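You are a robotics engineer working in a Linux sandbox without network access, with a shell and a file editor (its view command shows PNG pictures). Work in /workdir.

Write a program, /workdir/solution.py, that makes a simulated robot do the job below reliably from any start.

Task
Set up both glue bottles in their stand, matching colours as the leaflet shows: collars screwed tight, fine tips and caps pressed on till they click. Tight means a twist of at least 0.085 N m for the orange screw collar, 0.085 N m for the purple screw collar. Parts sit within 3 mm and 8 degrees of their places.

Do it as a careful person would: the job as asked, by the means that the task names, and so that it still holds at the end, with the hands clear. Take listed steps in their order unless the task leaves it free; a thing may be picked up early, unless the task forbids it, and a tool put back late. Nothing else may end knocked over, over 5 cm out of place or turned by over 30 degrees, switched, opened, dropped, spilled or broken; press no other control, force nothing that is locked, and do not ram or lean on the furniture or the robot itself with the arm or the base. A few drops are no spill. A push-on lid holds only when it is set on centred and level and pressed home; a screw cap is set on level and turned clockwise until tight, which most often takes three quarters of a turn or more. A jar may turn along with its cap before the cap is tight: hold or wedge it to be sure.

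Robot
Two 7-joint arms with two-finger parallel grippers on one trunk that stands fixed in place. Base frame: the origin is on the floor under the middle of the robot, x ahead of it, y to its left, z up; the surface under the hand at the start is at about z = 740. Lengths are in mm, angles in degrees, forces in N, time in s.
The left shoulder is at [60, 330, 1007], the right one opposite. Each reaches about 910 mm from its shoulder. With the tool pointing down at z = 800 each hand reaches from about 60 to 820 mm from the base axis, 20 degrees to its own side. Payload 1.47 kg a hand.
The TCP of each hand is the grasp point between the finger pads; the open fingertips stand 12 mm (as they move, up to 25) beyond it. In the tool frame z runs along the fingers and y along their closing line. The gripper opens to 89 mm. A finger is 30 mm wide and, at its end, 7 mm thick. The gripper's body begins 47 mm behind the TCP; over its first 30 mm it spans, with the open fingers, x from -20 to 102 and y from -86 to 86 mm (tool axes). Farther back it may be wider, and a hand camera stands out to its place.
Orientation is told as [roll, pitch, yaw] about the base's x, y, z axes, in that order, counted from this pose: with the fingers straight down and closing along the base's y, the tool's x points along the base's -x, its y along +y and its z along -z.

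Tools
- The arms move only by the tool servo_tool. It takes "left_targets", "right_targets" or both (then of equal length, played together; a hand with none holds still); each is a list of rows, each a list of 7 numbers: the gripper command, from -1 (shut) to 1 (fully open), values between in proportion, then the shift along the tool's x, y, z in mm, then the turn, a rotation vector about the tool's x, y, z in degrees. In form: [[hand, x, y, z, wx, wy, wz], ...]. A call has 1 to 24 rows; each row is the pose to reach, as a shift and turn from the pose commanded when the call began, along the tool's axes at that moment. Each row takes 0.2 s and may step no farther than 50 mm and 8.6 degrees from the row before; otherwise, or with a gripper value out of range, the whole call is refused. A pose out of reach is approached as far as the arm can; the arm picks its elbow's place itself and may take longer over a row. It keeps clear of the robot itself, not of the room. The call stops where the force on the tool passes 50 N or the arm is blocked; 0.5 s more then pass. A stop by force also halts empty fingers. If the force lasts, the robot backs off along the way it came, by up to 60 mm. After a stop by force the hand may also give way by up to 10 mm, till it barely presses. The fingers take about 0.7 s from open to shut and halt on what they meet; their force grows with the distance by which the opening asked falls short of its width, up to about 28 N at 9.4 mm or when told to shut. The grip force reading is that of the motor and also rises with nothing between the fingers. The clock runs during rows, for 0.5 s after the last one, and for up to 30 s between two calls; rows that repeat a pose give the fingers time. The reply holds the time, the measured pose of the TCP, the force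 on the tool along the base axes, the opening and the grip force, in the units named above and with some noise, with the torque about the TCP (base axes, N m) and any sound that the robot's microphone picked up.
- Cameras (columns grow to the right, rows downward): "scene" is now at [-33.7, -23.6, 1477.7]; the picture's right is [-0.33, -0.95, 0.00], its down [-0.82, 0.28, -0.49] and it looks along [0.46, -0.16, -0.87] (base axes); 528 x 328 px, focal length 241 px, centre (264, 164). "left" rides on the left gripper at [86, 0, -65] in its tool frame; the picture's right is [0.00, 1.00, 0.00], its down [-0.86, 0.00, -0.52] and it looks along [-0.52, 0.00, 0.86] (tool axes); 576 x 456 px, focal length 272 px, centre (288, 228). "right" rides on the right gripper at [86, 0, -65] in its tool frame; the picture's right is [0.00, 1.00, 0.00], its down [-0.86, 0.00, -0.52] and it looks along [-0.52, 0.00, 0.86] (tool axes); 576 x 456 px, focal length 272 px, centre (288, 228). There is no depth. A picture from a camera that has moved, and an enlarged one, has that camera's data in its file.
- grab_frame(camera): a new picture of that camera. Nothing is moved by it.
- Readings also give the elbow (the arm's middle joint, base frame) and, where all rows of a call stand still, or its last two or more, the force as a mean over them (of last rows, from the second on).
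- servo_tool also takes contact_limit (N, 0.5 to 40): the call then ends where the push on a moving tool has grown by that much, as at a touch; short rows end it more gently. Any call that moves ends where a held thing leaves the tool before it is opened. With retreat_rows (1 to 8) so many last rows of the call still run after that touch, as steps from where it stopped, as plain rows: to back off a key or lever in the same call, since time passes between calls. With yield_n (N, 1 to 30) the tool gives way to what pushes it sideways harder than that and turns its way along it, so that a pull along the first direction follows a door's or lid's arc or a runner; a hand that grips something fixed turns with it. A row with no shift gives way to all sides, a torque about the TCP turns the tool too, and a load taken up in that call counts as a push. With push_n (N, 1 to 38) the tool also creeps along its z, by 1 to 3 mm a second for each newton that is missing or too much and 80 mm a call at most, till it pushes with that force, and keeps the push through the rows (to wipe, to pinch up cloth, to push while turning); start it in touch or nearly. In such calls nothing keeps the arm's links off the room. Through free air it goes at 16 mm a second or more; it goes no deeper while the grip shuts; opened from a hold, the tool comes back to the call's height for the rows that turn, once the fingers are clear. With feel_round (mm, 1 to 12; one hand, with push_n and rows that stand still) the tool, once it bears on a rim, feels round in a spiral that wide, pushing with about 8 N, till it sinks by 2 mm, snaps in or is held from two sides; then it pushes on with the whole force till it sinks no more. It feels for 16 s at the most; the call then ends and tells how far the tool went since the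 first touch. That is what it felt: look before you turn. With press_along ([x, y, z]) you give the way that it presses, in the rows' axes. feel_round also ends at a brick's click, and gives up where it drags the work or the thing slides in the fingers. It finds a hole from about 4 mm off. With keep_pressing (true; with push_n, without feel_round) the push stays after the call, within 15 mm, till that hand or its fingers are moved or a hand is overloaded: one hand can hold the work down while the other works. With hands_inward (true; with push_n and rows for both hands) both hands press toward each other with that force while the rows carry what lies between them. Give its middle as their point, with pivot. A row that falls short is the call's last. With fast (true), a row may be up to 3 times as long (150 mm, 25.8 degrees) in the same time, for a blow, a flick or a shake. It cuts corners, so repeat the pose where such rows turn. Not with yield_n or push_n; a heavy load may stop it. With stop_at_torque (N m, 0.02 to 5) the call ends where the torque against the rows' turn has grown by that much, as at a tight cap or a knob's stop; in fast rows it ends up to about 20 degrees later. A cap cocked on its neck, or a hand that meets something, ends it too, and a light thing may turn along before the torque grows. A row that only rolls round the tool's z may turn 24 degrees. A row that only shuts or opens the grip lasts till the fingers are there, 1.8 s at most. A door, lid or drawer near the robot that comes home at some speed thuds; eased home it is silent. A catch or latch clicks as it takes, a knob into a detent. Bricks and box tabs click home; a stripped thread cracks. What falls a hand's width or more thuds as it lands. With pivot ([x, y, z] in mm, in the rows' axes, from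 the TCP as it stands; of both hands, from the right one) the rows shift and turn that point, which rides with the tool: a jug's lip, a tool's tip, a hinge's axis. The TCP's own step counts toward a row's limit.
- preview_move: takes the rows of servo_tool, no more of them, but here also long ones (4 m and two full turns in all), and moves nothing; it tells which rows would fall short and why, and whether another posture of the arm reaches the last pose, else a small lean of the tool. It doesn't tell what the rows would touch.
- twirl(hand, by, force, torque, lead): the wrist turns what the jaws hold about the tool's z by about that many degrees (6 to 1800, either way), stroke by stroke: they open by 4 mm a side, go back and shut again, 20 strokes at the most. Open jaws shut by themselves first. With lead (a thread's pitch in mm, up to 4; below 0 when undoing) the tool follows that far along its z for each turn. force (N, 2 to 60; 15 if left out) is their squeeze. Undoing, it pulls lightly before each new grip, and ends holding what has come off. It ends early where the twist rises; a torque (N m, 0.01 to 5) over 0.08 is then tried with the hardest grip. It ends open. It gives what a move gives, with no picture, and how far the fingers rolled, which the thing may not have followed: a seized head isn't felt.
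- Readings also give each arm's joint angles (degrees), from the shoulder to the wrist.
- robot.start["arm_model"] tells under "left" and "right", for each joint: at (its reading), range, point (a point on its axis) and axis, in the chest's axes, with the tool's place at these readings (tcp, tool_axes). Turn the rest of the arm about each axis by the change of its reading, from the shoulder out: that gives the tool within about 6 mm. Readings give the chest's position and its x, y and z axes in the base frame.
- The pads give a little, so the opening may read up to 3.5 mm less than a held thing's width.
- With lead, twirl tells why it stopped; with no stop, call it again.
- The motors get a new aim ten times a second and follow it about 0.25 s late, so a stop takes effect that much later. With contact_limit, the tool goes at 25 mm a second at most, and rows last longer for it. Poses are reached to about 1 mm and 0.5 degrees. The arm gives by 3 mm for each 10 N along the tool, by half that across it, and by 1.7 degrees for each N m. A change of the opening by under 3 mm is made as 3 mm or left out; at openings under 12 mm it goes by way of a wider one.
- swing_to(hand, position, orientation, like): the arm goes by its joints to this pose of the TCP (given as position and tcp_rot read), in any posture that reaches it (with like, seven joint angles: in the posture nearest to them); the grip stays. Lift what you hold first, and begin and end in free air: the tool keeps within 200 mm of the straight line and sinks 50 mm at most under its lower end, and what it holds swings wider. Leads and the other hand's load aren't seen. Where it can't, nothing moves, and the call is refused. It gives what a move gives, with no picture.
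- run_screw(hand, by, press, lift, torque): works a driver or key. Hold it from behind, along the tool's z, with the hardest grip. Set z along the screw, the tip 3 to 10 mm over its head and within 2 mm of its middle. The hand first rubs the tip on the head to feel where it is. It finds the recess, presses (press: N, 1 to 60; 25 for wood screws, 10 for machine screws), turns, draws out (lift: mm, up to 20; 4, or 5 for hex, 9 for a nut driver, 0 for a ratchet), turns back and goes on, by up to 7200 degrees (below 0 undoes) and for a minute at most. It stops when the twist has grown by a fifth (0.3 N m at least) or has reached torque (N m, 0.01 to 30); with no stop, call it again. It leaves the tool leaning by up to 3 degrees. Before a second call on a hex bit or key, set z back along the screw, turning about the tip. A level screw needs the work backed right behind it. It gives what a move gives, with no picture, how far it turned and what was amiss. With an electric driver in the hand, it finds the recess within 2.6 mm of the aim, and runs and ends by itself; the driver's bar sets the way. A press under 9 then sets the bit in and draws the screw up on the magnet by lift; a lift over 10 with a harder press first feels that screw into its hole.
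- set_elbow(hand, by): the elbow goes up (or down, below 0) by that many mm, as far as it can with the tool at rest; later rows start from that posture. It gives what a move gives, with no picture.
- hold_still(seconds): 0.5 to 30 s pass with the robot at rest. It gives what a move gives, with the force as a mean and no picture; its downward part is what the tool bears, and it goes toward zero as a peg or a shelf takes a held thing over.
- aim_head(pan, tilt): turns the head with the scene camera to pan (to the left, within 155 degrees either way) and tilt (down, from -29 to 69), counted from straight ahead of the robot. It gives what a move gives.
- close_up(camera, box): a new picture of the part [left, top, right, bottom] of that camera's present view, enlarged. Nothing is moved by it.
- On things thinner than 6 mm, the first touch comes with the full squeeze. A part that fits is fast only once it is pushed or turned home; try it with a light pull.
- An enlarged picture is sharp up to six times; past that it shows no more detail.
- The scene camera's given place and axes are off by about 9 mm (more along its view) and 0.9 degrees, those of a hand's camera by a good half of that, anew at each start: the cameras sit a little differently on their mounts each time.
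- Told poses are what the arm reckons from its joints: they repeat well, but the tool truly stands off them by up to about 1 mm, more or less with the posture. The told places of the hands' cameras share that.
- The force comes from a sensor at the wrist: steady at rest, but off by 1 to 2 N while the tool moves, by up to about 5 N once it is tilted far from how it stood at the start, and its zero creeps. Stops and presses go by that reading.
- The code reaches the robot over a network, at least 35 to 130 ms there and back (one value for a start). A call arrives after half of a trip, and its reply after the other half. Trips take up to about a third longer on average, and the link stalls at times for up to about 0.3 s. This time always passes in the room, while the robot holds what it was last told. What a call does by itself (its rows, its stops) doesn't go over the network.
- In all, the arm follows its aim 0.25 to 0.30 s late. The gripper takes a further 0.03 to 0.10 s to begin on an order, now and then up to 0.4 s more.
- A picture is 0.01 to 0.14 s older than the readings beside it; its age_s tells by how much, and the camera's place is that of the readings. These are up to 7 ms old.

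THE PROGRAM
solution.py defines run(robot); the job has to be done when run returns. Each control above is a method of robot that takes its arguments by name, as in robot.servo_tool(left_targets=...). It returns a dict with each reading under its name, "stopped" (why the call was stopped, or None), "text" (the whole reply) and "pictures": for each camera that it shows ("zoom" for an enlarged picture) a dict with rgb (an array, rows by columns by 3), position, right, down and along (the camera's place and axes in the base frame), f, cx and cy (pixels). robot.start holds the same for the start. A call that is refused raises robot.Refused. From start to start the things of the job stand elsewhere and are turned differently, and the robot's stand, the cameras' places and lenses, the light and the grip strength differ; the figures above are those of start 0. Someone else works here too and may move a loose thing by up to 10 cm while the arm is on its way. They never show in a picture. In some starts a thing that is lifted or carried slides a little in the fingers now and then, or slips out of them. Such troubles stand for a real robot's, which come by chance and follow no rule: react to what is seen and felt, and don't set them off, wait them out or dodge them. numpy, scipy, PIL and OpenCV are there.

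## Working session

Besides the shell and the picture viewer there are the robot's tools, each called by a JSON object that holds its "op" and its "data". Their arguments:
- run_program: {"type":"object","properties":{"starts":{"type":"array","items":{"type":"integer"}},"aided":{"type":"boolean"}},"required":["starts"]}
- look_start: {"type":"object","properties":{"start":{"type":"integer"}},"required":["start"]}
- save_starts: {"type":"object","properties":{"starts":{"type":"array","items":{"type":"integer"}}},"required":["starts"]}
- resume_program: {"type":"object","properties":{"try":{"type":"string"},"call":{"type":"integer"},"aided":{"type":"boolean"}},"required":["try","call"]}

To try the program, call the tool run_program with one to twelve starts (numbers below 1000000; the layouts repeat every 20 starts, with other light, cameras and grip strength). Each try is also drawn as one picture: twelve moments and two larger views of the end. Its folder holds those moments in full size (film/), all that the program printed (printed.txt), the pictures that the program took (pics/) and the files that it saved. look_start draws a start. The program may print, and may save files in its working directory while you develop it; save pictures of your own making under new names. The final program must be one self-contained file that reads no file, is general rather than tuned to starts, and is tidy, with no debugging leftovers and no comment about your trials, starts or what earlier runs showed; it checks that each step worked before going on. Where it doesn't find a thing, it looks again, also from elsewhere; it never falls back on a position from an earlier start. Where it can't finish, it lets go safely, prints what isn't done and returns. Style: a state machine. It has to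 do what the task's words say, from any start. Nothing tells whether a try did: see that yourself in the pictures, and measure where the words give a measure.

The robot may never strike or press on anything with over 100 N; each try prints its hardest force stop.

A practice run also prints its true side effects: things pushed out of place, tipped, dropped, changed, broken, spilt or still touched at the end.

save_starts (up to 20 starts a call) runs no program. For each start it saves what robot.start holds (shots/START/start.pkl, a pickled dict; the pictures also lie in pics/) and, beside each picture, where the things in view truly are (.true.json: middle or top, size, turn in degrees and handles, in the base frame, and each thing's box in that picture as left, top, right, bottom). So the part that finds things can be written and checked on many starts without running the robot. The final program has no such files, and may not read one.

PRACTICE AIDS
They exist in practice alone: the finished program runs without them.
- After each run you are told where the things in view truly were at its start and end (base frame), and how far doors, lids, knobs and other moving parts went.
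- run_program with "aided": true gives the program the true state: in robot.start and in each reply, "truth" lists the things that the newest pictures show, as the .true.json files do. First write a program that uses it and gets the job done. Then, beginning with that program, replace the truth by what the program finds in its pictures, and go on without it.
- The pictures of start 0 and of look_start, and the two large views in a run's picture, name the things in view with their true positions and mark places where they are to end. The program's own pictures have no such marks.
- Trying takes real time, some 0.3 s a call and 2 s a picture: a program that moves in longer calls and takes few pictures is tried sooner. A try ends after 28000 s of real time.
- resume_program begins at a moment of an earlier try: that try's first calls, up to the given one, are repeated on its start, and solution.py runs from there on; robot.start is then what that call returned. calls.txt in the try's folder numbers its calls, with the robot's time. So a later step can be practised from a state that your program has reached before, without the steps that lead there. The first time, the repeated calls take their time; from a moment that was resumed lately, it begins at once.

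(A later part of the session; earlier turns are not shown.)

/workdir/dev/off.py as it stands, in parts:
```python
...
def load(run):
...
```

```bash
cd /workdir && cat src/h_job.py
```

```text
# ------------------------------------------------------------------------------------------------ handling

LIGHT_PUSH, FIRM_PUSH = 4.0, 39.0
TIGHT_TWIST = 0.14
THREAD_PITCH = 1.75
SOCKET_PLAY = 12.0


def centred(hold):
    """A part's pose in the tool's frame once the pads have centred it and squared its axis."""
    axis = hold.axis * (1, 0, 1)
    squaring = turn(*np.degrees(np.cross(hold.axis, unit(axis))))
    return Pose(hold.p * (1, 0, 1), squaring @ hold.R)


def reach_in(hand, goal):
    """Go gently to the goal; a touch just short of it is the ground."""
    if hand.line(goal, pace=4, contact_limit=4):
        short = np.linalg.norm(goal.p - hand.pose.p)
        hand.line(hand.pose.advanced(-1))
        if short > 3.5:
            raise Trouble(f"the {hand.name} fingers touched something")


def shut_on(hand, width):
    """Shut the fingers; tells whether they hold something this wide."""
    hand.grip(0)
    return -2.5 < hand.gap - width < 1.5


def release(hand):
    hand.grip(hand.gap + 14)
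    if hand.load:
        hand.load.pose, hand.load = hand.pose @ hand.hold, None
    hand.line(hand.pose.advanced(-75))


def bear(hand, goal, down, loaded):
    """One step along the upright through the goal.  A load bends the arm outward, which is made up for."""
    pose = hand.pose
    shift = 0.85 * (goal.p - pose.p) * (1, 1, 0) - down * (UP + 0.22 * loaded * level(hand.arm.bearing(goal.p)))
    return hand.servo([np.r_[shift @ pose.R, 0.5 * turn_of(pose.R.T @ goal.R)]] * 2)


def press(hand, goal, force, overrun, keep=1.5):
    """Bear down till a click, a force or an overrun of the goal, then ease off to a small push.

    Tells whether it clicked, and how far above the goal the tool came to rest.
    """
    zero, clicked = hand.push, False
    for _ in range(50):
        if clicked or hand.push - zero > force or hand.pose.p[2] < goal.p[2] - overrun:
            break
        reply = bear(hand, goal, 2.5, hand.push - zero > 2)
        clicked = any(sound in str(reply.get("heard", "")) for sound in ("snap", "click"))
    height = hand.pose.p[2] - goal.p[2]
    for _ in range(20):
        if hand.push - zero < keep:
            break
        bear(hand, goal, -np.clip((hand.push - zero - keep) / 2, 0.8, 5), True)
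    return clicked, height


def roll(hand, angle, pace, lead=0.0, axis=UP, **options):
    """Turn clockwise about an axis of the tool and follow a thread; tells whether something stopped it."""
    count = int(np.ceil(abs(angle) / pace))
    rows = [np.r_[axis * lead / 360, axis] * angle * (index + 1) / count for index in range(count)]
    return bool(rows and hand.servo(rows, **options)["stopped"])


# --------------------------------------------------------------------------------------- the state machine

class State(Enum):
    SURVEY = auto()
    CHOOSE = auto()
    FIND = auto()
    PICK = auto()
    HAND_OVER = auto()
    LAY_DOWN = auto()
    ALIGN = auto()
    STAND_IN = auto()
    START_THREAD = auto()
    SCREW = auto()
    PRESS = auto()
    CHECK = auto()
    REGRIP = auto()
    SQUARE = auto()
    RECOVER = auto()
    FINISH = auto()
    DONE = auto()


class Job:
    """Each state is the method of its name, which returns the next state."""

    MOST_TRIES = 14
    MOST_TROUBLES = 40

    def __init__(self, robot):
        link = Link(robot)
        self.hands = left, right = Hand(link, "left"), Hand(link, "right")
        left.other, right.other = right, left
        self.scene = Scene()
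        self.survey_places = list(SURVEY_PLACES)
        self.calibrated = False
        self.reviewed = False
        self.part = None    # the part that is being worked on
        self.hand = None    # the hand that works on it

    def run(self):
        state, troubles = State.SURVEY, 0
        while state is not State.DONE:
            try:
                state = getattr(self, state.name.lower())()
            except Trouble as trouble:
                print(f"{state.name}: {trouble}")
                troubles += 1
                state = State.RECOVER if troubles < self.MOST_TROUBLES else State.FINISH

    def park_both(self):
        with suppress(Trouble):
            park(self.scene, self.hands[0])
        for hand in self.hands[::-1]:
            park(self.scene, hand)

    def goal(self, height, camera_heading=None):
        """The pose of the working hand that has its load at this height over its seat."""
        if camera_heading is None:
            camera_heading = heading(self.hand.pose.R[:, 1]) + 90
        return tool_over(self.scene.seat(self.part), self.part.shape, self.hand.hold, camera_heading, height)

    def grasp(self, part):
        """Take hold of a part where it is; tells whether it can go on to its seat in that grip."""
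        scene = self.scene
        self.park_both()
        hand, grip, goes = plan_pick(scene, self.hands, part)
        self.hand = hand
        hand.grip(grip.opening)
        standoff = finger_reach(grip.opening) - grip.hold(part.shape.body.points)[:, 2].min() + 20
        travel(scene, hand, (part.pose @ grip.hold.inverse).advanced(-standoff))
        view = look(hand, part.middle, 0.6 * part.shape.body.top + 12)
        sighting = best_fit(scene, part, [view], [part.pose], shift=(4, 4, 0.3), tilt=(1, 1, 6))
        if sighting.support < 0.45 or np.linalg.norm(sighting.pose(part.shape.paint.middle) - part.middle) > 4:
            raise Trouble(f"the {part} is not where it was")
        goal = (part.pose @ grip.hold.inverse).turned(UP * (turn_of(sighting.pose.R @ part.pose.R.T) @ UP), part.middle)
        goal = goal.moved((sighting.pose(part.shape.paint.middle) - part.middle) * (1, 1, 0))
        hand.settle(goal.advanced(15 - standoff))
        reach_in(hand, goal)
        hold = centred(hand.pose.inverse @ goal @ grip.hold)
        if not shut_on(hand, grip.width):
            raise Trouble(f"the fingers did not get the {part}")
        hand.hold = hold
        return goes

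    def survey(self):
        if not self.survey_places:
            return State.FINISH
        self.park_both()
        wide = survey(self.scene, self.hands, self.survey_places.pop(0))
        locate_fixtures(self.scene, self.hands, wide)
        self.calibrated = True
        search(self.scene, self.hands, wide)
        return State.CHOOSE

    def choose(self):
        """Go on with the first part that is not yet fitted; at the end look at both bottles once more."""
        scene = self.scene
        left = [part for part in scene.parts.values()
                if not part.fitted and all(each.tries < self.MOST_TRIES for each in scene.stack(part))]
        if not left and not self.reviewed:
            self.reviewed = True
            for part in scene.placed([self.part]):
                part.fitted &= part.kind != "cap"
            return State.CHOOSE
        if not left:
            return State.FINISH
        self.part = part = left[0]
        part.tries += 1
        on_stack = part.pose is None or np.linalg.norm((part.pose.p - scene.seat(part).p)[:2]) < 12
        return State.CHECK if on_stack else State.FIND

    def find(self):
        """Look closely at the part where it was last seen; if it is not there, search from more and more places."""
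        scene, part = self.scene, self.part
        for places in (None, *SURVEY_PLACES):
            if places:
                search(scene, self.hands, survey(scene, self.hands, places))
            if part.pose:
                study(scene, self.hands, part.middle, 75 if part.kind == "bottle" else 60)
            if part.pose:
                return State.PICK
        part.tries += self.MOST_TRIES // 2
        raise Trouble(f"the {part} is nowhere to be seen")

    def pick(self):
        goes = self.grasp(self.part)
        hand = self.hand
        hand.load, self.part.pose, self.part.tight = self.part, None, False
        if hand.line(hand.pose.moved(45 * UP), pace=15) or hand.gap < 3:
            raise Trouble(f"the {self.part} did not come along")
        if not goes:
            return State.LAY_DOWN
        return State.ALIGN if along_fingers(hand.hold) else State.HAND_OVER

    def hand_over(self):
        """The other hand takes the part along its axis, so that its mouth points away from the fingers."""
        scene, part, giver, taker = self.scene, self.part, self.hand, self.hand.other

        def plan():
            grip = next(takeover(part.shape, giver.hold, giver.gap), None)
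            if grip is None:
                raise Trouble(f"the {part} cannot be handed over as it is held")
            return grip, giver.pose @ giver.hold @ grip.hold.inverse

        if not travel_to_any(scene, giver, offers(scene, giver)):
            raise Trouble(f"there is no room to hand the {part} over")
        grip, goal = plan()
        standoff = part.shape.body.top - part.shape.end_depth + 20
        taker.grip(grip.opening)
        travel(scene, taker, goal.advanced(-standoff))
        middle = (giver.pose @ giver.hold)(part.shape.paint.middle)
        measure_hold(scene, giver, [look(hand, middle, 0.5 * part.shape.body.top + 12) for hand in (giver, taker)])
        grip, goal = plan()
        taker.line(goal.advanced(-standoff))
        taker.settle(goal.advanced(15 - standoff))
        reach_in(taker, goal)
        for _ in range(2):
            hold = centred(taker.pose.inverse @ giver.pose @ giver.hold)
            if shut_on(taker, grip.width):
                break
            taker.grip(grip.opening)
            taker.line(taker.pose.advanced(-2))
        else:
            raise Trouble(f"the {taker.name} fingers did not get the {part}")
        giver.grip(giver.gap + 14)
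        giver.load, taker.load, taker.hold, self.hand = None, part, hold, taker
        giver.line(giver.pose.advanced(-45).moved(15 * taker.pose.axis))
        return State.ALIGN

    def lay_down(self):
        """Rest the part on the board, to take it again in a better grip."""
        scene, hand = self.scene, self.hand
        park(scene, hand.other)
        if not travel_to_any(scene, hand, [tool.moved(30 * UP) for tool in resting_places(scene, hand)]):
            raise Trouble(f"there is no room to lay the {self.part} down")
        hand.line(hand.pose.moved(-40 * UP), pace=4, contact_limit=3)
        release(hand)
        return State.CHOOSE

    def align(self):
        """Hold the part over its seat and let both cameras bring it into line."""
        scene, part, hand, observer = self.scene, self.part, self.hand, self.hand.other
        shape, below = part.shape, scene.stack(part)[-2:-1]
        park(scene, observer)
        headings = (0, -30 * hand.side, 30 * hand.side) if shape.round else (90 * hand.side, -90 * hand.side, 0)
        if not travel_to_any(scene, hand, [self.goal(shape.entry + 16, angle) for angle in headings]):
            raise Trouble(f"the {part} cannot be brought to its seat")
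        points = np.concatenate([(hand.pose @ hand.hold)(shape.paint.points[::9]),
                                 *(each.pose(each.shape.paint.points[::9]) for each in below)])
        points = points[points[:, 2] > scene.stand.p[2] + 5]
        own = heading(hand.pose.R[:, 0])
        places = sorted(itertools.product(observer.side * np.arange(30, 151, 15), (14, 24), (200, 230, 270)),
                        key=lambda place: place[2] / 100 + place[1] / 15 + 2 * abs(level(place[0] - own)[0]))
        observer.grip(45)
        if not travel_to_any(scene, observer, viewpoints(scene, observer, points, places, below)):
            raise Trouble(f"the {observer.name} hand finds no place to look from")
        middle, radius = (points.min(axis=0) + points.max(axis=0)) / 2 - 5 * UP, np.ptp(points[:, 2]) / 2 + 14
        for _ in range(5):
            views = [look(each, middle, radius) for each in (hand, observer)]
            measure_hold(scene, hand, views)
            for each in below:
                if not measure_fitted(scene, each, views, [(shape.paint, hand.pose @ hand.hold)]):
                    each.fitted = False
                    raise Trouble(f"the {each} is not in its place")
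            if angle_between(hand.hold.axis, -UP) > shape.most_skew:
                raise Trouble(f"the {part} sits askew in the fingers")
            goal = self.goal(shape.entry + 5)
            way = hand.step_to(goal)
            if np.linalg.norm(way[:3]) < 1.2 and np.linalg.norm(way[3:]) < 1.5:
                return {"bottle": State.STAND_IN, "collar": State.START_THREAD}.get(part.kind, State.PRESS)
            hand.line(goal)
            hand.settle(goal)
        raise Trouble(f"the {part} does not come into line")

    def stand_in(self):
        _, height = press(self.hand, self.goal(0), LIGHT_PUSH + 2, 8)
        if height > 3:
            raise Trouble(f"the {self.part} does not go into its socket")
        self.part.tight = True
        release(self.hand)
        return State.CHOOSE

    def start_thread(self):
        """Set the collar on the neck and give it a first turn about its own axis before the fingers let go."""
        hand, part = self.hand, self.part
        park(self.scene, hand.other)
        hand.settle(self.goal(part.shape.entry + 3))
        _, height = press(hand, self.goal(0), LIGHT_PUSH - 1, 0, keep=5)
        if hand.gap < 3 or abs(height - part.shape.entry) > 5:
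            raise Trouble(f"the {part} did not come to rest on the neck")
        angle = min(wrap(heading(hand.pose.R[:, 0]) - hand.arm.bearing(hand.pose.p)) + 140, 150)
        about = dict(axis=-hand.hold.axis, pivot=hand.hold.p.tolist())
        before = hand.pose
        if roll(hand, angle, 8, THREAD_PITCH, stop_at_torque=0.06, **about):
            roll(hand, -abs(turn_of(before.R.T @ hand.pose.R)[2]) - 10, 8, THREAD_PITCH, **about)
            raise Trouble(f"the {part} does not take the thread")
        part.pose, hand.load = hand.pose @ hand.hold, None
        return State.SCREW

    def screw(self):
        """Turn the collar stroke by stroke till the wrist feels it tight, then turn the bottle back square."""
        scene, hand, part = self.scene, self.hand, self.part
        width, centre = hand.gap, scene.seat(part).advanced(part.shape.end_depth + 1 + finger_reach(hand.gap)).p
        bearing = hand.arm.bearing(centre)
        for _ in range(16):
            hand.grip(width + 12)
            now = heading(hand.pose.R[:, 1]) + 90
            hand.line(Pose(centre, tool_down(now)))
            roll(hand, wrap(now - bearing) - 140, 22)
            hand.settle(Pose(centre, tool_down(bearing + 140)))
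            zero = hand.twist
            if not shut_on(hand, width):
                raise Trouble(f"the {part} is not on the neck")
            if roll(hand, 260, 13, THREAD_PITCH, stop_at_torque=0.06):
                for _ in range(10):
                    roll(hand, 4, 4)
                    if hand.twist - zero > TIGHT_TWIST:
                        part.tight = True
                        roll(hand, -SOCKET_PLAY, 4, stop_at_torque=TIGHT_TWIST + 0.03)
                        part.pose = scene.seat(part)
                        release(hand)
                        return State.CHOOSE
        raise Trouble(f"the {part} does not come tight")

    def press(self):
        """Press a tip or cap on till it clicks; a cap that slides in the fingers is pressed from above."""
        hand, part = self.hand, self.part
        clicked, height = press(hand, self.goal(0), FIRM_PUSH, 7)
        if not clicked and height > 3.5:
            raise Trouble(f"the {part} does not go on")
        release(hand)
        part.pose, part.tight = self.scene.seat(part), True
        if not clicked and part.kind == "cap":
            hand.grip(0)
            top = Pose(part.pose.advanced(part.shape.body.top + finger_reach(0)).p, tool_down(0))
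            hand.line(top.advanced(-12))
            press(hand, top, FIRM_PUSH, 4)
            release(hand)
        return State.CHOOSE

    def check(self):
        """Look at the bottle from two sides: is the part on it, home and upright, and the bottle square?"""
        scene, part = self.scene, self.part
        shape, stack, socket = part.shape, scene.stack(part), scene.socket(part.colour)
        hand = nearer(self.hands, socket.p - scene.stand.p)
        top = scene.seat(part).p[2] + shape.body.top + shape.entry / 2 - socket.p[2]
        points = np.array([socket.p + 12 * level(angle) + height * UP
                           for angle in range(0, 360, 90) for height in np.linspace(5, top, 6)])
        places = [(angle * hand.side, elevation, distance) for elevation, distance in ((20, 230), (30, 260))
                  for angle in (50, 130, 35, 115, 65, 145, 90, 15)]
        views = look_twice(scene, hand, points, top / 2 + 14, places, stack)
        part.pose = None
        for each in stack[:-1]:
            measure_fitted(scene, each, views, [(shape.paint, scene.seat(part))])
        seat = scene.seat(part)
        guesses = [seat.advanced(height).turned(lean, seat.advanced(height).p) for height in np.arange(0, shape.entry + 2, 4)
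                   for lean in ((0, 0, 0), (15, 0, 0), (-15, 0, 0), (0, 15, 0), (0, -15, 0))]
        sighting = best_fit(scene, part, views, guesses, shift=5, tilt=10)
        off = seat.inverse(sighting.pose.p)
        if sighting.support < 0.5 or np.linalg.norm(off[:2]) > 12:
            return State.FIND
        part.pose = sighting.pose
        in_line = np.linalg.norm(off[:2]) < (3.5 if part.kind == "bottle" else 2) and part.pose.tilt < 6
        if in_line and abs(off[2]) < shape.home and (part.tight or part.kind == "bottle"):
            if len(stack) > 1 and abs(self.twisted()) > 4 and part.tries < self.MOST_TRIES - 4:
                return State.SQUARE
            part.fitted = True
            print(f"the {part} is in its place")
            return State.CHOOSE
        return State.REGRIP if in_line and part.kind != "bottle" else State.PICK

    def twisted(self):
        """How far the bottle stands turned counterclockwise in its socket."""
        return wrap(heading(self.scene.stack(self.part)[0].pose.R[:, 1]) - heading(self.scene.stand.R[:, 1]), 180)

    def regrip(self):
        """Take hold again of a part that is on but not home."""
        self.grasp(self.part)
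        return State.SCREW if self.part.kind == "collar" else State.PRESS

    def square(self):
        """Turn the bottle square in its socket by its tight collar."""
        self.grasp(self.scene.parts[self.part.colour, "collar"])
        roll(self.hand, self.twisted(), 3, stop_at_torque=0.04)
        release(self.hand)
        return State.CHOOSE

    def recover(self):
        """Draw both hands back, the empty one first; a part that is still held is laid down."""
        for hand in sorted(self.hands, key=lambda each: each.load is not None):
            if hand.load and hand.gap < 3:
                hand.load = None
            if not hand.load and hand.opening == 0:
                hand.grip(hand.gap + 14)
            if self.scene.free_air(hand, hand.pose) < AIR:
                hand.line(hand.pose.advanced(-70))
        if not self.calibrated:
            return State.SURVEY
        return State.LAY_DOWN if self.hand and self.hand.load else State.CHOOSE

    def finish(self):
        """Let go of what is held, clear the hands and tell what is not done."""
        for hand in self.hands:
            with suppress(Trouble):
                if hand.load:
                    hand.line(hand.pose.moved((TABLE - hand.pose.p[2]) * UP), pace=5, contact_limit=4)
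                    release(hand)
        with suppress(Trouble):
            self.park_both()
        undone = [str(part) for part in self.scene.parts.values() if not part.fitted]
        print("not done: " + ", ".join(undone) if undone else "both glue bottles are set up")
        return State.DONE


def run(robot):
    Job(robot).run()
```

```bash
cd /workdir && cat dev/off.py t2.py t3.py t4.py dev/hook_common.py lg.py lg2.py m.py mont.py tab.py; ls runs shots
```

```text
"""offline harness: exec the src parts, build Views from logs"""
import sys,os,pickle,glob,time
os.chdir('/workdir')
for f in sorted(glob.glob('src/*.py')): exec(compile(open(f).read(),f,'exec'),globals())
np.set_printoptions(precision=2,suppress=True,linewidth=220)
RUNS=sorted(glob.glob('runs/02[345]_start*'),key=lambda r:int(r.split('start')[1])%20)
class Fake:
    def __init__(s,start): s.start=start
def load(run):
    D=pickle.load(open(run+'/log.pkl','rb'))
    L=Link(Fake(D['start'])); H={n:Hand(L,n) for n in('left','right')}
    H['left'].other=H['right']; H['right'].other=H['left']
    V=[]
    for e in D['log']:
        L.readings.update(e['readings']); pic=dict(e['pic']); pic['rgb']=cv2.imdecode(pic['rgb'],1)
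        v=View(H[e['cam']],pic); v.tag=e['tag']; V.append(v)
    return H,V,D.get('truth')
def show(ims,n=4,w=2000,path='v/a.png'):
    ims=[np.clip(i,0,255).astype('u1') for i in ims]
    ims=[cv2.cvtColor(i,cv2.COLOR_GRAY2RGB) if i.ndim==2 else i for i in ims]
    h,ww=max(i.shape[0] for i in ims),max(i.shape[1] for i in ims)
    ims=[cv2.copyMakeBorder(i,0,h-i.shape[0],0,ww-i.shape[1],cv2.BORDER_CONSTANT) for i in ims]
    while len(ims)%n: ims.append(ims[0]*0)
    im=np.vstack([np.hstack(ims[i:i+n]) for i in range(0,len(ims),n)])[...,::-1]
    s=min(1,w/im.shape[1]); cv2.imwrite(path,cv2.resize(im,None,fx=s,fy=s,interpolation=cv2.INTER_AREA))
def label(im,t,y=15):
    im=np.ascontiguousarray(np.clip(im,0,255).astype('u1')); cv2.putText(im,t,(5,y),0,.55,(0,160,0),2); return im
def calibrated(r):
    H,V,T=load(r); p,R,val=pickle.load(open('dev/cal.pkl','rb'))[r]
    c=Calibration(list(H.values()),[v for v in V if v.tag=='stand'],Pose(p,R)); c.apply(val); c.measure_wood(Pose(p,R))
    return H,V,T,Pose(p,R)
def kind_of(n): return [k for k in KINDS if k in n][0]
def draw(v,kind,pose,blinds=(),im=None,col=(0,255,0),surf='paint'):
    im=np.ascontiguousarray(np.clip(v.rgb,0,255).astype('u1')) if im is None else im
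    _,px,n=getattr(SHAPES[kind],surf).outline(v,pose,blinds)
    for q,m in zip(px,n): cv2.line(im,tuple((q*16).astype(int).tolist()),tuple(((q+2*m)*16).astype(int).tolist()),col,1,cv2.LINE_AA,4)
    return im
def blinds_of(V,st):
    lv=[v for v in V if v.tag=='leaflet']
    lf=find_leaflet(np.concatenate([stereo_points(a,b) for a,b in zip(lv,lv[1:]) if a.hand is b.hand]),st,740)
    return [(st,Boxes([((-28,-75,-28),(28,75,0)),((-36,-83,-28),(36,83,-14))])),(lf,Boxes([((-150,-225,0),(4,225,306))]))],lf
exec(open('dev/off.py').read())
import sys
out={}
for r in RUNS:
    H,V,T,st=calibrated(r)
    sc=Scene(); sc.stand=st; _,sc.leaflet=blinds_of(V,st)
    t0=time.time(); s=''
    for n,t in T.items():
        vs=[v for v in V if v.tag==n]
        if len(vs)==2: take_stock(sc,vs,np.array(t['centre'],float),60 if 'bottle' in n else 36)
    for p in sc.parts.values():
        t=[t for n,t in T.items() if n.startswith(p.colour) and p.kind in n and 'foam' not in n]
        if not p.pose: s+=' %s:MISSING(%d)'%(p,len([v for v in V if t and v.tag==t[0]['name']])); continue
        c=p.pose(p.shape.body.middle); s+=' %.1f/%.0f'%(np.linalg.norm(c-t[0]['centre']),p.pose.tilt-t[0]['tilt'])
    print(r[-7:],s,'%.1fs'%(time.time()-t0))
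    out[r]=(st,sc.leaflet,{k:p.pose for k,p in sc.parts.items()})
pickle.dump({r:((a.p,a.R),(b.p,b.R),{k:p and (p.p,p.R) for k,p in c.items()}) for r,(a,b,c) in out.items()},open('dev/scenes.pkl','wb'))
exec(open('dev/off.py').read())
SC=pickle.load(open('dev/scenes.pkl','rb'))
def setpose(h,pose):
    q=h.arm.solve(pose); assert q is not None
    L=h.link.readings; L[h.name+'_position']=pose.p+h.offset; L[h.name+'_tcp_rot']=Rotation.from_matrix(pose.R@TOOL_ZERO).as_euler('xyz',degrees=True); L[h.name+'_joint angles']=q
def setgap(h,g): h.link.readings[h.name+'_finger_gap']=g; h.opening=g
def parked(h): setpose(h,Pose(np.array([330.,470*h.side,1020]),tool_down(0)))
def scene_of(r):
    H,V,T,st=calibrated(r); a,b,c=SC[r]
    sc=Scene(); sc.stand=Pose(*a); sc.leaflet=Pose(*b)
    for k,p in sc.parts.items():
        if c[k]: p.pose=Pose(*c[k])
        else:
            t=[t for n,t in T.items() if n.startswith(p.colour) and p.kind in n and 'foam' not in n][0]
            R=turn(0,0,t['yaw']+90)@turn(0,t['tilt'],0); p.pose=Pose(np.array(t['centre'],float)-R@p.shape.body.middle,R)
    return sc,list(H.values())
if __name__=='__main__':
  for r in RUNS:
    sc,hands=scene_of(r); s=''; t0=time.time()
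    for p in sc.parts.values():
        for h in hands: parked(h); setgap(h,89); h.load=None
        try:
            h,g,go=plan_pick(sc,hands,p); tool=p.pose@g.hold.inverse
            room=sc.room(h,tool,g.opening,[p]); w,l=pinch(p.shape,g.hold)
            s+=' | %s%s %s%s ln%d r%d L%.0f'%(p.colour[0],p.kind[:2],h.name[0],'' if go else '!!RELAY',round(angle_between(tool.axis,-UP)),room,l)
            setgap(h,g.opening); plan_route(sc,h,tool.advanced(-50))
            setgap(h,g.width); h.load=p; h.hold=g.hold; p.pose=None
            if not along_fingers(g.hold):
                s+=' a' if g.hold.axis[0]>0 else ''
                o=next(offers(sc,h),None)
                if o is None: s+=' !!NOOFFER'
        except Trouble as e: s+=' | !!%s %s'%(p,e)
        p.pose=sc.seat(p); p.fitted=True
    print(r[-7:],s,'%.0fs'%(time.time()-t0))
__name__='x'
exec(open('t3.py').read())
def why(tag,key):
    r=[r for r in RUNS if r.endswith(tag)][0]; sc,hands=scene_of(r)
    for p in sc.parts.values():
        if (p.colour,p.kind)==key: break
        p.pose=sc.seat(p); p.fitted=True
    for h in hands: parked(h); setgap(h,89)
    print('==',tag,p,p.middle,'stand-frame',sc.stand.inverse(p.middle),'axis',p.pose.axis)
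    poses=([*end_poses(p)] if p.pose.tilt<40 else [])+[*side_poses(sc,p)]
    n=0
    for tool,cost in sorted(poses,key=lambda x:x[1]):
        hold=tool.inverse@p.pose; w,l=pinch(p.shape,hold)
        if l<3: continue
        fl=[sc.height(tool(gripper_boxes(round(g)).points),2) for g in (w,w+8,w+14)]
        print('  c%.0f lean%.0f hd%.0f w%.1f L%.1f floor'%(cost,angle_between(tool.axis,-UP),heading(tool.R[:,0]),w,l),np.array(fl),'room %.1f'%min(sc.room(h,tool,w+8,[p]) for h in hands),[h.arm.solve(tool) is not None for h in hands],[h.arm.solve(tool.advanced(-80)) is not None for h in hands],'take',next(takeover(p.shape,hold,w),None) is not None)
        n+=1
        if n>7: break
for a in [('_start0',('purple','collar')),('_start0',('purple','tip')),('start44',('orange','cap')),('_start5',('purple','cap')),('start27',('orange','tip')),('start27',('orange','cap')),('start32',('purple','tip')),('start36',('purple','collar')),('start39',('orange','tip')),('start39',('orange','cap'))]: why(*a)
sc,hands=scene_of(RUNS[0]); h=hands[1]
for st in (150,200,250,300,350):
    for z in (770,850,950):
        goal=Pose(np.array([60+st,-330,z]),tool_down(0)); print(st,z,h.arm.solve(goal,np.array([0,0,0,140,0,30,0.])))

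# ---- dev only
import pickle, time
np.set_printoptions(precision=2,suppress=True,linewidth=220)
import pickle,cv2,numpy as np,sys
L=pickle.load(open(f'runs/{sys.argv[1]}/log.pkl','rb'))
if len(sys.argv)>2: L=eval('L['+sys.argv[2]+']')
ims=[np.ascontiguousarray(e['pic']['rgb'][...,::-1]) for e in L]
for i,e in zip(ims,L): cv2.putText(i,f"{e['n']} {e['tag']} {e['cam']}",(5,15),0,.5,(0,255,0),1)
ims=[cv2.resize(i,(576,456)) for i in ims]
while len(ims)%3: ims.append(ims[0]*0)
cv2.imwrite('v/a.png',np.vstack([np.hstack(ims[i:i+3]) for i in range(0,len(ims),3)]))
import pickle,cv2,numpy as np,sys
L=pickle.load(open(f'runs/{sys.argv[1]}/log.pkl','rb'))['log']
if len(sys.argv)>2: L=eval(sys.argv[2])
n=int(sys.argv[3]) if len(sys.argv)>3 else 4
ims=[np.ascontiguousarray(cv2.imdecode(e['pic']['rgb'],1)[...,::-1]) for e in L]
for i,e in zip(ims,L): cv2.putText(i,f"{e['tag']} {e['cam']}",(5,15),0,.5,(0,255,0),1)
ims=[cv2.resize(i,(576,456)) for i in ims]
while len(ims)%n: ims.append(ims[0]*0)
im=np.vstack([np.hstack(ims[i:i+n]) for i in range(0,len(ims),n)])
s=min(1,2000/im.shape[1]); cv2.imwrite('v/a.png',cv2.resize(im,None,fx=s,fy=s,interpolation=cv2.INTER_AREA))
import sys,cv2,numpy as np
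out=sys.argv[1]; n=int(sys.argv[2]); ims=[cv2.imread(f) for f in sys.argv[3:]]
names=[f.split('/')[-1] for f in sys.argv[3:]]
h=max(i.shape[0] for i in ims); w=max(i.shape[1] for i in ims)
ims=[cv2.copyMakeBorder(i,0,h-i.shape[0],0,w-i.shape[1],0) for i in ims]
for i,nm in zip(ims,names): cv2.putText(i,nm,(5,15),0,0.5,(0,255,0),1)
while len(ims)%n: ims.append(np.zeros_like(ims[0]))
cv2.imwrite(out,np.vstack([np.hstack(ims[i:i+n]) for i in range(0,len(ims),n)]))
import pickle, numpy as np, cv2
for cam in ['scene','left','right']:
  for k in range(0,20,10 if cam=='scene' else 10):
    ims=[]
    for s in range(k,k+10):
        d=pickle.load(open(f'shots/{s}/start.pkl','rb'))
        im=d['pictures'][cam]['rgb'][...,::-1].copy()
        cv2.putText(im,str(s),(5,20),0,0.7,(0,255,0),2)
        ims.append(im)
    ims+= [np.zeros_like(ims[0])]*2
    M=np.vstack([np.hstack(ims[i:i+3]) for i in range(0,12,3)])
    cv2.imwrite(f'v/{cam}_{k}.png',M)
import json,pickle
for s in range(20):
    th={}
    for c in ['scene','left','right']:
        for t in json.load(open(f'shots/{s}/pics/000_{c}.true.json'))['things']:
            th[t['name']]=t
    d=pickle.load(open(f'shots/{s}/start.pkl','rb'))
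    print('==',s,d['left_position'],d['right_position'],d['head pan, tilt'],d['chest position'], d['pictures']['left']['f'],d['pictures']['right']['f'],d['pictures']['scene']['f'])
    for n in sorted(th):
        if 'foam' in n: continue
        t=th[n]
        print('  ',n,t['centre'],t['yaw'],t['tilt'],t['foot_top_z'], t['size'] if s==0 or 'glue' not in n and 'orange' not in n and 'purple' not in n else '', {k:v for k,v in t.items() if k not in('name','centre','yaw','tilt','foot_top_z','size','box')} or '')
runs:
002_start1
003_start0
004_start0
005_start0
006_start0
007_start0
008_start0
009_start0
010_start0
011_start0
012_start0
013_start0
014_start0
015_start0
016_start0
017_start0
018_start0
019_start0
020_start0
021_start0
022_start0
023_start4
023_start5
024_start0
024_start21
024_start22
024_start23
024_start26
024_start27
024_start28
024_start29
024_start30
024_start31
024_start32
024_start33
025_start34
025_start35
025_start36
025_start37
025_start38
025_start39
025_start44
025_start45

shots:
0
1
10
11
12
13
14
15
16
17
18
19
2
3
4
5
6
7
8
9
```

```bash
cd /workdir && time python t3.py 2>&1 | cut -c1-330
```

```text
_start0  | obo r ln0 r27 L18 | pbo r ln0 r16 L18 | oco r ln0 r27 L10 | pco r!!RELAY ln45 r36 L8 a !!NOOFFER | oti r ln0 r24 L8 | !!purple tip no grip fits the purple tip where it lies | oca r ln0 r40 L9 | pca r ln0 r40 L9 4s
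start21  | obo r ln0 r33 L18 | pbo l ln0 r29 L18 | oco l ln1 r21 L10 | pco r ln1 r11 L10 | oti r ln0 r40 L8 | pti r ln0 r40 L8 a | oca r ln0 r40 L9 | pca l ln12 r8 L9 1s
start22  | obo r ln0 r15 L18 | pbo l ln0 r40 L18 | oco l ln1 r14 L10 | pco r ln0 r15 L10 | oti r ln12 r8 L8 | pti l ln0 r40 L8 | oca r ln25 r40 L6 | pca r ln12 r40 L8 1s
start23  | obo r ln0 r29 L18 | pbo l ln0 r40 L18 | oco l ln0 r40 L10 | pco r ln1 r11 L10 | oti l ln0 r31 L8 | pti l ln0 r40 L8 | oca r ln0 r7 L17 | pca l ln0 r8 L11 1s
start44  | obo r ln0 r28 L28 | pbo r ln0 r15 L18 | oco l ln1 r20 L10 | pco r ln1 r40 L10 | oti l ln0 r28 L8 | pti r ln0 r40 L8 | oca r!!RELAY ln45 r4 L8 a !!NOOFFER | pca l ln0 r8 L9 a 1s
_start4  | obo r ln0 r29 L26 | pbo r ln0 r14 L18 | oco l ln1 r20 L10 | pco r ln1 r40 L10 | oti l ln0 r28 L8 | pti r ln0 r40 L8 | oca r!!RELAY ln45 r4 L8 a !!NOOFFER | pca l ln0 r8 L9 a 1s
_start5  | obo r ln0 r40 L28 | !!orange bottle the right hand finds no clear way | pbo l ln12 r22 L32 a | oco l ln1 r27 L10 | pco l ln1 r16 L10 | oti l ln0 r8 L10 a | pti l ln0 r22 L8 | oca r ln0 r40 L9 | !!purple cap no grip fits the purple cap where it lies 1s
start45  | obo r ln0 r40 L28 | !!orange bottle the right hand finds no clear way | pbo l ln12 r24 L32 a | oco l ln0 r28 L10 | pco l ln0 r15 L10 | oti l ln0 r8 L10 a | pti l ln0 r22 L8 | oca r ln0 r40 L9 | !!purple cap no grip fits the purple cap where it lies 1s
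start26  | obo l ln0 r20 L18 | pbo l ln0 r40 L18 | oco l ln0 r25 L10 | pco r ln0 r40 L10 | oti l ln0 r40 L8 | pti r ln0 r11 L8 | oca r ln0 r40 L9 a | pca l ln0 r40 L9 1s
start27  | obo l ln0 r40 L18 | pbo l ln0 r40 L18 | oco l ln1 r40 L10 | pco r ln0 r20 L10 | !!orange tip no grip fits the orange tip where it lies | pti r ln0 r8 L8 | oca l!!RELAY ln25 r40 L6 !!NOOFFER | pca l ln0 r17 L9 1s
start28  | obo r ln0 r34 L18 | pbo l ln0 r38 L18 | oco l ln0 r9 L10 | !!orange collar the left hand finds no clear way | pco l ln1 r40 L10 | oti l ln0 r3 L8 | pti r ln0 r14 L8 | oca r ln0 r8 L9 | pca r ln0 r35 L9 1s
start29  | obo r ln0 r33 L18 | pbo r ln0 r23 L18 | oco l ln1 r23 L10 | pco r ln1 r21 L10 | oti l ln0 r9 L8 | pti r ln0 r23 L8 | oca r ln0 r40 L9 | pca r ln25 r4 L6 1s
start30  | obo r ln0 r40 L18 | pbo l ln0 r28 L18 | oco l ln1 r40 L10 | pco r ln1 r10 L10 | oti l ln0 r40 L8 | pti r ln0 r40 L8 | oca r ln0 r10 L17 | pca l ln0 r33 L9 1s
start31  | obo l ln0 r30 L18 | pbo l ln0 r40 L18 | oco l ln1 r17 L10 | pco r ln1 r40 L10 | oti l ln0 r40 L8 | pti r ln0 r10 L8 | oca r ln0 r11 L9 | pca l ln0 r33 L9 1s
start32  | obo l ln0 r23 L18 | pbo l ln0 r19 L18 | oco r ln1 r22 L10 | pco r ln0 r8 L10 | oti l ln0 r40 L8 | pti r!!RELAY ln25 r3 L6 !!NOOFFER | oca l ln0 r40 L9 | pca l ln0 r40 L9 1s
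start33  | obo r ln0 r40 L18 | pbo r ln0 r23 L18 | oco l ln1 r40 L10 | pco r ln0 r40 L10 | oti l ln0 r40 L8 | pti r ln0 r40 L8 | oca r ln0 r8 L17 | pca l ln12 r35 L8 1s
start34  | obo r ln0 r29 L18 | pbo l ln0 r31 L18 | oco l ln1 r11 L10 | pco l ln23 r40 L10 | oti l ln25 r5 L6 | pti l ln12 r40 L6 | oca r ln0 r40 L9 | pca l ln0 r40 L9 1s
start35  | obo l ln0 r10 L18 | pbo l ln0 r11 L18 | oco l ln1 r8 L10 | pco l ln0 r24 L10 | oti l ln0 r9 L10 | pti r ln0 r40 L8 | oca r ln0 r18 L9 a | pca l ln0 r22 L9 1s
start36  | obo r ln0 r34 L18 | pbo l ln0 r33 L18 | oco l ln1 r12 L10 | !!purple collar no grip fits the purple collar where it lies | oti l ln0 r15 L8 | pti l ln0 r40 L8 | oca r ln0 r40 L9 | pca l ln0 r40 L9 1s
start37  | obo r ln0 r35 L18 | pbo l ln0 r40 L18 | oco l ln1 r35 L10 | pco r ln1 r40 L4 | oti r ln12 r40 L6 | pti l ln0 r33 L8 | oca r ln0 r40 L9 | pca l ln0 r40 L9 1s
start38  | obo r ln0 r32 L18 | pbo l ln0 r40 L18 | oco l ln1 r35 L10 | pco r ln1 r9 L10 | oti l ln0 r40 L8 | pti l ln0 r40 L8 | oca r ln0 r26 L9 | pca l ln0 r40 L9 1s
start39  | obo r ln0 r40 L18 | pbo l ln0 r37 L18 | oco r ln0 r40 L10 | pco r ln1 r25 L10 | oti r!!RELAY ln25 r3 L6 !!NOOFFER | pti r ln0 r40 L8 | oca r!!RELAY ln25 r3 L6 a !!NOOFFER | pca l ln0 r17 L9 2s
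real	0m34.597s
user	0m34.021s
sys	0m0.704s
```

View /workdir/start0/pics/000_scene.png

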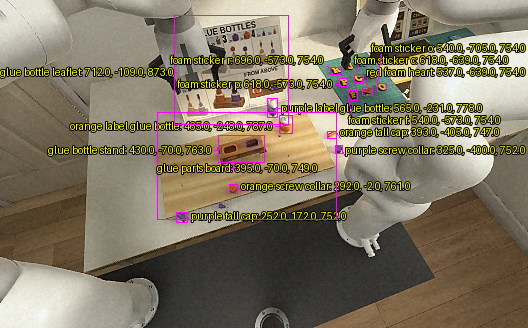

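```bash
cd /workdir && python t4.py 2>&1 | cut -c1-220; python - <<'E'
import pickle,numpy as np
d=pickle.load(open('/workdir/shots/0/start.pkl','rb'))
print(d.keys())
m=d['arm_model']['right']
for k,v in m.items(): print(k,np.round(v,1).tolist())
print(d['text'])
E
```

```text
== _start0 purple collar [ 324.03 -398.81  752.64] stand-frame [-104.98 -329.    -24.8 ] axis [-0.01 -0.01  1.  ]
  c0 lean1 hd89 w24.6 L10.0 floor [2.79 3.27 3.63] room 0.0 [False, False] [False, True] take False
  c0 lean1 hd104 w24.7 L10.0 floor [2.81 3.28 3.63] room 0.0 [False, False] [False, True] take False
  c0 lean1 hd119 w24.7 L10.0 floor [2.85 3.32 3.67] room 0.0 [False, False] [False, True] take False
  c0 lean1 hd134 w24.6 L10.0 floor [2.85 3.32 3.67] room 0.0 [False, False] [False, True] take False
  c0 lean1 hd149 w24.7 L10.0 floor [2.81 3.28 3.63] room 0.0 [False, False] [False, False] take False
  c0 lean1 hd164 w24.7 L10.0 floor [2.79 3.27 3.63] room 0.0 [False, False] [False, False] take False
  c0 lean1 hd179 w24.6 L10.0 floor [2.8  3.3  3.67] room 0.0 [False, False] [False, False] take False
  c0 lean1 hd-166 w24.7 L10.0 floor [2.84 3.35 3.73] room 0.0 [False, False] [False, True] take False
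== _start0 purple tip [247.67  44.39 747.65] stand-frame [-182.43  114.02  -29.78] axis [-0.43 -0.9   0.03]
  c32 lean25 hd64 w9.3 L5.5 floor [ 3.47 -0.9  -0.9 ] room 0.0 [True, False] [True, False] take False
  c32 lean45 hd64 w13.9 L3.5 floor [ 2.61 -4.7  -4.56] room 0.0 [True, False] [True, False] take False
  c34 lean45 hd64 w13.9 L3.5 floor [ 2.66 -4.64 -4.5 ] room 0.0 [True, False] [True, False] take False
  c36 lean25 hd-116 w9.3 L5.5 floor [ 3.47 -0.9  -0.9 ] room 0.0 [True, False] [True, False] take False
  c38 lean45 hd64 w13.9 L5.5 floor [ 0.9  -6.41 -6.27] room 0.0 [True, False] [True, False] take False
  c40 lean45 hd64 w9.3 L3.5 floor [ 4.53  2.84 -4.47] room 0.0 [True, False] [True, False] take False
== start44 orange cap [ 464.99 -143.18  756.5 ] stand-frame [ -15.1  -122.79  -20.55] axis [-0.19  0.98 -0.01]
  c10 lean0 hd-79 w15.0 L9.0 floor [0.9  0.9  1.17] room 0.7 [True, True] [True, True] take True
  c12 lean0 hd-79 w15.0 L7.5 floor [0.9  0.9  1.17] room 0.7 [True, True] [True, True] take True
  c12 lean0 hd-79 w15.0 L9.0 floor [3.52 3.52 3.79] room 0.7 [True, True] [True, True] take True
  c12 lean0 hd-79 w15.0 L11.0 floor [0.9  0.9  1.17] room 0.7 [True, True] [True, True] take True
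  c14 lean0 hd-79 w15.0 L7.5 floor [3.54 3.54 3.8 ] room 0.7 [True, True] [True, True] take True
  c14 lean0 hd-79 w15.0 L11.0 floor [3.5  3.5  3.77] room 0.7 [True, True] [True, True] take True
  c14 lean0 hd101 w15.0 L9.0 floor [0.9  0.9  1.17] room 0.0 [True, True] [True, True] take True
  c15 lean12 hd-79 w15.0 L8.0 floor [0.9  0.9  1.16] room 0.7 [True, True] [True, True] take True
== _start5 purple cap [344.97 191.23 747.48] stand-frame [-184.84   61.69  -29.5 ] axis [-0.21 -0.98  0.  ]
  c25 lean25 hd78 w15.0 L6.0 floor [ 3.61 -5.12 -4.88] room 40.0 [True, False] [True, True] take False
  c29 lean25 hd78 w15.0 L13.0 floor [ 0.9  -7.83 -7.59] room 40.0 [True, False] [True, True] take False
  c29 lean25 hd-102 w15.0 L6.0 floor [ 3.61 -5.12 -4.88] room 40.0 [True, False] [True, True] take False
  c30 lean45 hd78 w15.0 L5.5 floor [ 0.9  -6.41 -6.22] room 40.0 [True, True] [True, True] take False
  c31 lean25 hd78 w15.0 L6.0 floor [ 3.61 -5.12 -4.88] room 40.0 [True, False] [True, True] take False
  c32 lean45 hd78 w15.0 L3.5 floor [ 2.98 -4.33 -4.14] room 40.0 [True, True] [True, True] take False
  c32 lean45 hd78 w15.0 L7.5 floor [ 0.9  -6.41 -6.22] room 40.0 [True, True] [True, True] take False
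  c33 lean45 hd78 w15.0 L3.5 floor [ 2.98 -4.33 -4.14] room 40.0 [True, True] [True, True] take False
== start27 orange tip [257.78 269.24 747.89] stand-frame [-172.14  138.93  -29.17] axis [ 0.4  -0.9   0.14]
== start27 orange cap [ 315.44 -186.24  747.97] stand-frame [-114.53 -316.55  -29.09] axis [-0.68 -0.74  0.03]
  c23 lean12 hd47 w15.0 L3.0 floor [ 0.9  -1.25 -0.99] room 40.0 [True, False] [True, False] take True
  c23 lean12 hd47 w15.0 L3.0 floor [ 0.9  -1.25 -0.99] room 40.0 [True, False] [True, False] take True
  c24 lean25 hd47 w15.0 L5.5 floor [ 3.82 -0.55 -0.31] room 40.0 [True, False] [True, False] take True
  c24 lean25 hd47 w15.0 L9.0 floor [ 0.9  -3.47 -3.23] room 40.0 [True, False] [True, False] take True
  c26 lean25 hd47 w15.0 L5.5 floor [ 3.87 -0.49 -0.25] room 40.0 [True, False] [True, False] take False
  c27 lean12 hd-133 w15.0 L3.0 floor [ 0.9  -1.25 -0.99] room 40.0 [True, False] [True, False] take True
  c27 lean12 hd-133 w15.0 L3.0 floor [ 0.9  -1.25 -0.99] room 40.0 [True, False] [True, False] take False
  c28 lean25 hd-133 w15.0 L5.5 floor [ 3.82 -0.55 -0.31] room 40.0 [True, False] [True, False] take False
== start32 purple tip [ 451.4  -200.76  756.64] stand-frame [ -78.49 -181.    -20.86] axis [-0.57 -0.82  0.02]
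  c10 lean0 hd55 w13.9 L7.5 floor [0.9 0.9 1.1] room 0.0 [True, True] [True, True] take True
  c12 lean0 hd55 w13.9 L6.0 floor [0.9 0.9 1.1] room 0.0 [True, True] [True, True] take True
  c12 lean0 hd55 w13.9 L7.5 floor [3.08 3.08 3.28] room 0.0 [True, True] [True, True] take True
  c12 lean0 hd55 w13.9 L9.5 floor [0.9 0.9 1.1] room 0.0 [True, True] [True, True] take True
  c14 lean0 hd55 w13.9 L6.0 floor [3.05 3.05 3.25] room 0.0 [True, True] [True, True] take True
  c14 lean0 hd55 w13.9 L9.5 floor [3.12 3.12 3.32] room 0.0 [True, True] [True, True] take True
  c14 lean0 hd-125 w13.9 L7.5 floor [0.9 0.9 1.1] room 0.0 [True, True] [True, True] take True
  c16 lean0 hd-125 w13.9 L6.0 floor [0.9 0.9 1.1] room 0.0 [True, True] [True, True] take True
== start36 purple collar [301.21  45.92 755.68] stand-frame [-178.58   15.82  -21.19] axis [-0.37  0.02  0.93]
  c0 lean22 hd89 w24.6 L10.0 floor [ 0.06 -0.94 -1.69] room 0.0 [True, True] [False, True] take False
  c0 lean22 hd103 w24.7 L10.0 floor [-1.14 -2.08 -2.79] room 0.0 [True, True] [False, True] take False
  c0 lean22 hd117 w24.7 L10.0 floor [-1.76 -2.54 -3.13] room 0.0 [True, True] [True, True] take False
  c0 lean22 hd132 w24.6 L10.0 floor [-1.75 -2.29 -2.69] room 0.0 [True, True] [True, True] take False
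  c0 lean22 hd147 w24.7 L10.0 floor [-1.11 -1.33 -1.5 ] room 0.0 [True, True] [True, True] take False
  c0 lean22 hd163 w24.7 L10.0 floor [0.12 0.26 0.36] room 0.0 [True, True] [True, True] take False
  c0 lean22 hd179 w24.6 L10.0 floor [1.52 1.98 2.33] room 0.0 [True, True] [True, True] take False
  c0 lean22 hd-165 w24.7 L10.0 floor [-0.13 -0.05  0.01] room 0.0 [True, True] [True, True] take False
== start39 orange tip [420.86 233.37 755.98] stand-frame [ -9.24 253.62 -20.91] axis [-0.97 -0.23  0.01]
  c10 lean0 hd13 w13.9 L7.5 floor [0.9 0.9 1.1] room 0.3 [True, True] [True, True] take True
  c12 lean0 hd13 w13.9 L6.0 floor [0.9 0.9 1.1] room 0.3 [True, True] [True, True] take True
  c12 lean0 hd13 w13.9 L7.5 floor [3.05 3.05 3.25] room 0.3 [True, True] [True, True] take True
  c12 lean0 hd13 w13.9 L9.5 floor [0.9 0.9 1.1] room 0.3 [True, True] [True, True] take True
  c14 lean0 hd13 w13.9 L6.0 floor [3.02 3.02 3.22] room 0.3 [True, True] [True, True] take True
  c14 lean0 hd13 w13.9 L9.5 floor [3.08 3.08 3.28] room 0.3 [True, True] [True, True] take True
  c14 lean0 hd-167 w13.9 L7.5 floor [0.9 0.9 1.1] room 0.3 [True, True] [True, True] take True
  c16 lean0 hd-167 w13.9 L6.0 floor [0.9 0.9 1.1] room 0.3 [True, True] [True, True] take True
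== start39 orange cap [ 212.91 -149.5   747.27] stand-frame [-216.86 -129.42  -29.62] axis [ 0.62  0.78 -0.02]
  c10 lean0 hd-129 w15.0 L9.0 floor [0.9  0.9  1.17] room 0.0 [True, False] [True, False] take True
  c12 lean0 hd-129 w15.0 L7.5 floor [0.9  0.9  1.17] room 0.0 [True, False] [True, False] take True
  c12 lean0 hd-129 w15.0 L9.0 floor [3.55 3.55 3.81] room 0.0 [True, False] [True, False] take True
  c12 lean0 hd-129 w15.0 L11.0 floor [0.9  0.9  1.17] room 0.0 [True, False] [True, False] take True
  c14 lean0 hd-129 w15.0 L7.5 floor [3.58 3.58 3.84] room 0.0 [True, False] [True, False] take True
  c14 lean0 hd-129 w15.0 L11.0 floor [3.5  3.5  3.77] room 0.0 [True, False] [True, False] take True
  c14 lean0 hd51 w15.0 L9.0 floor [0.9  0.9  1.17] room 0.0 [True, False] [True, False] take True
  c15 lean12 hd-129 w15.0 L8.0 floor [0.9  0.9  1.16] room 0.0 [True, False] [True, False] take True
150 770 None
150 850 None
150 950 [ -0.03 -75.64   0.   167.52   0.01  88.12  -0.01]
200 770 None
200 850 [ -0.02 -53.24   0.   177.29   0.    55.94  -0.01]
200 950 [ -0.02 -59.93   0.   163.07   0.    76.85  -0.01]
250 770 [ -0.02 -15.78   0.   173.2    0.    22.58  -0.01]
250 850 [ -0.02 -35.76   0.   169.09   0.    46.67  -0.01]
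250 950 [ -0.02 -45.77   0.   157.07   0.    68.7   -0.01]
300 770 [ -0.02  -5.97   0.   163.57   0.    22.4   -0.01]
300 850 [ -0.02 -22.59   0.   160.24   0.    42.35  -0.01]
300 950 [ -0.02 -33.31   0.   149.89   0.01  63.42  -0.01]
350 770 [ -0.02   2.15   0.   153.78   0.01  24.08  -0.01]
350 850 [ -0.02 -11.93   0.   150.95   0.01  40.98  -0.01]
350 950 [ -0.02 -22.24   0.   141.76   0.01  60.48  -0.01]
dict_keys(['stopped', 'text', 'time', 'left_position', 'left_tcp_rot', 'left_ft_force', 'left_torque', 'left_finger_gap', 'left_gripper_force', 'left_joint angles', 'left_elbow', 'right_position', 'right_tcp_rot', 'right_ft_force', 'right_torque', 'right_finger_gap', 'right_gripper_force', 'right_joint angles', 'right_elbow', 'chest position', 'chest axes', 'head pan, tilt', 'pictures', 'arm_model'])
at [-65.8, -14.5, 42.9, 122.0, 10.5, 69.2, 152.3]
range [[-175.0, 175.0], [-116.0, 118.0], [-175.0, 175.0], [-3.0, 181.0], [-175.0, 175.0], [-95.0, 178.0], [-175.0, 175.0]]
point [[60.0, -330.0, 0.0], [60.0, -330.0, 0.0], [29.9, -263.0, 283.6], [77.7, -282.3, 293.3], [391.7, -430.8, 241.8], [391.7, -430.8, 241.8], [458.8, -465.9, 144.6]]
axis [[0.0, 0.0, 1.0], [0.9, 0.4, 0.0], [-0.1, 0.2, 1.0], [0.4, 0.9, -0.2], [0.8, -0.4, -0.4], [0.5, 0.9, 0.0], [-0.0, 0.0, -1.0]]Traceback (most recent call last):
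  File "<stdin>", line 5, in <module>
    return _wrapfunc(a, 'round', decimals=decimals, out=out)
    return _wrapit(obj, method, *args, **kwds)
    result = getattr(arr, method)(*args, **kwds)
numpy._core._exceptions._UFuncOutputCastingError: Cannot cast ufunc 'multiply' output from dtype('float64') to dtype('bool') with casting rule 'same_kind'
```

```bash
cd /workdir && ls runs/022_start0 runs/022_start0/film runs/025_start39 runs/025_start39/film | head -80; tail -30 runs/022_start0/calls.txt
```

```text
runs/022_start0:
calls.txt
film
film.png
log.pkl
pics
printed.txt
solution.py

runs/022_start0/film:
00_0s.png
01_0s.png
02_8s.png
03_8s.png
04_8s.png
05_8s.png
06_13s.png
07_13s.png
08_13s.png
09_13s.png
10_13s.png
11_13s.png

runs/025_start39:
calls.txt
film
film.png
log.pkl
pics
printed.txt
solution.py

runs/025_start39/film:
00_0s.png
01_13s.png
02_33s.png
03_47s.png
04_63s.png
05_76s.png
06_93s.png
07_105s.png
08_118s.png
09_137s.png
10_161s.png
11_177s.png
1 1.6 s servo_tool
2 4.2 s swing_to
3 4.3 s close_up
4 7.7 s servo_tool
5 8.5 s servo_tool
6 8.6 s close_up
7 9.8 s servo_tool
8 9.8 s close_up
9 10.8 s servo_tool
10 10.9 s close_up
11 11.9 s servo_tool
12 11.9 s close_up
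13 12.9 s servo_tool
14 13.0 s close_up
```

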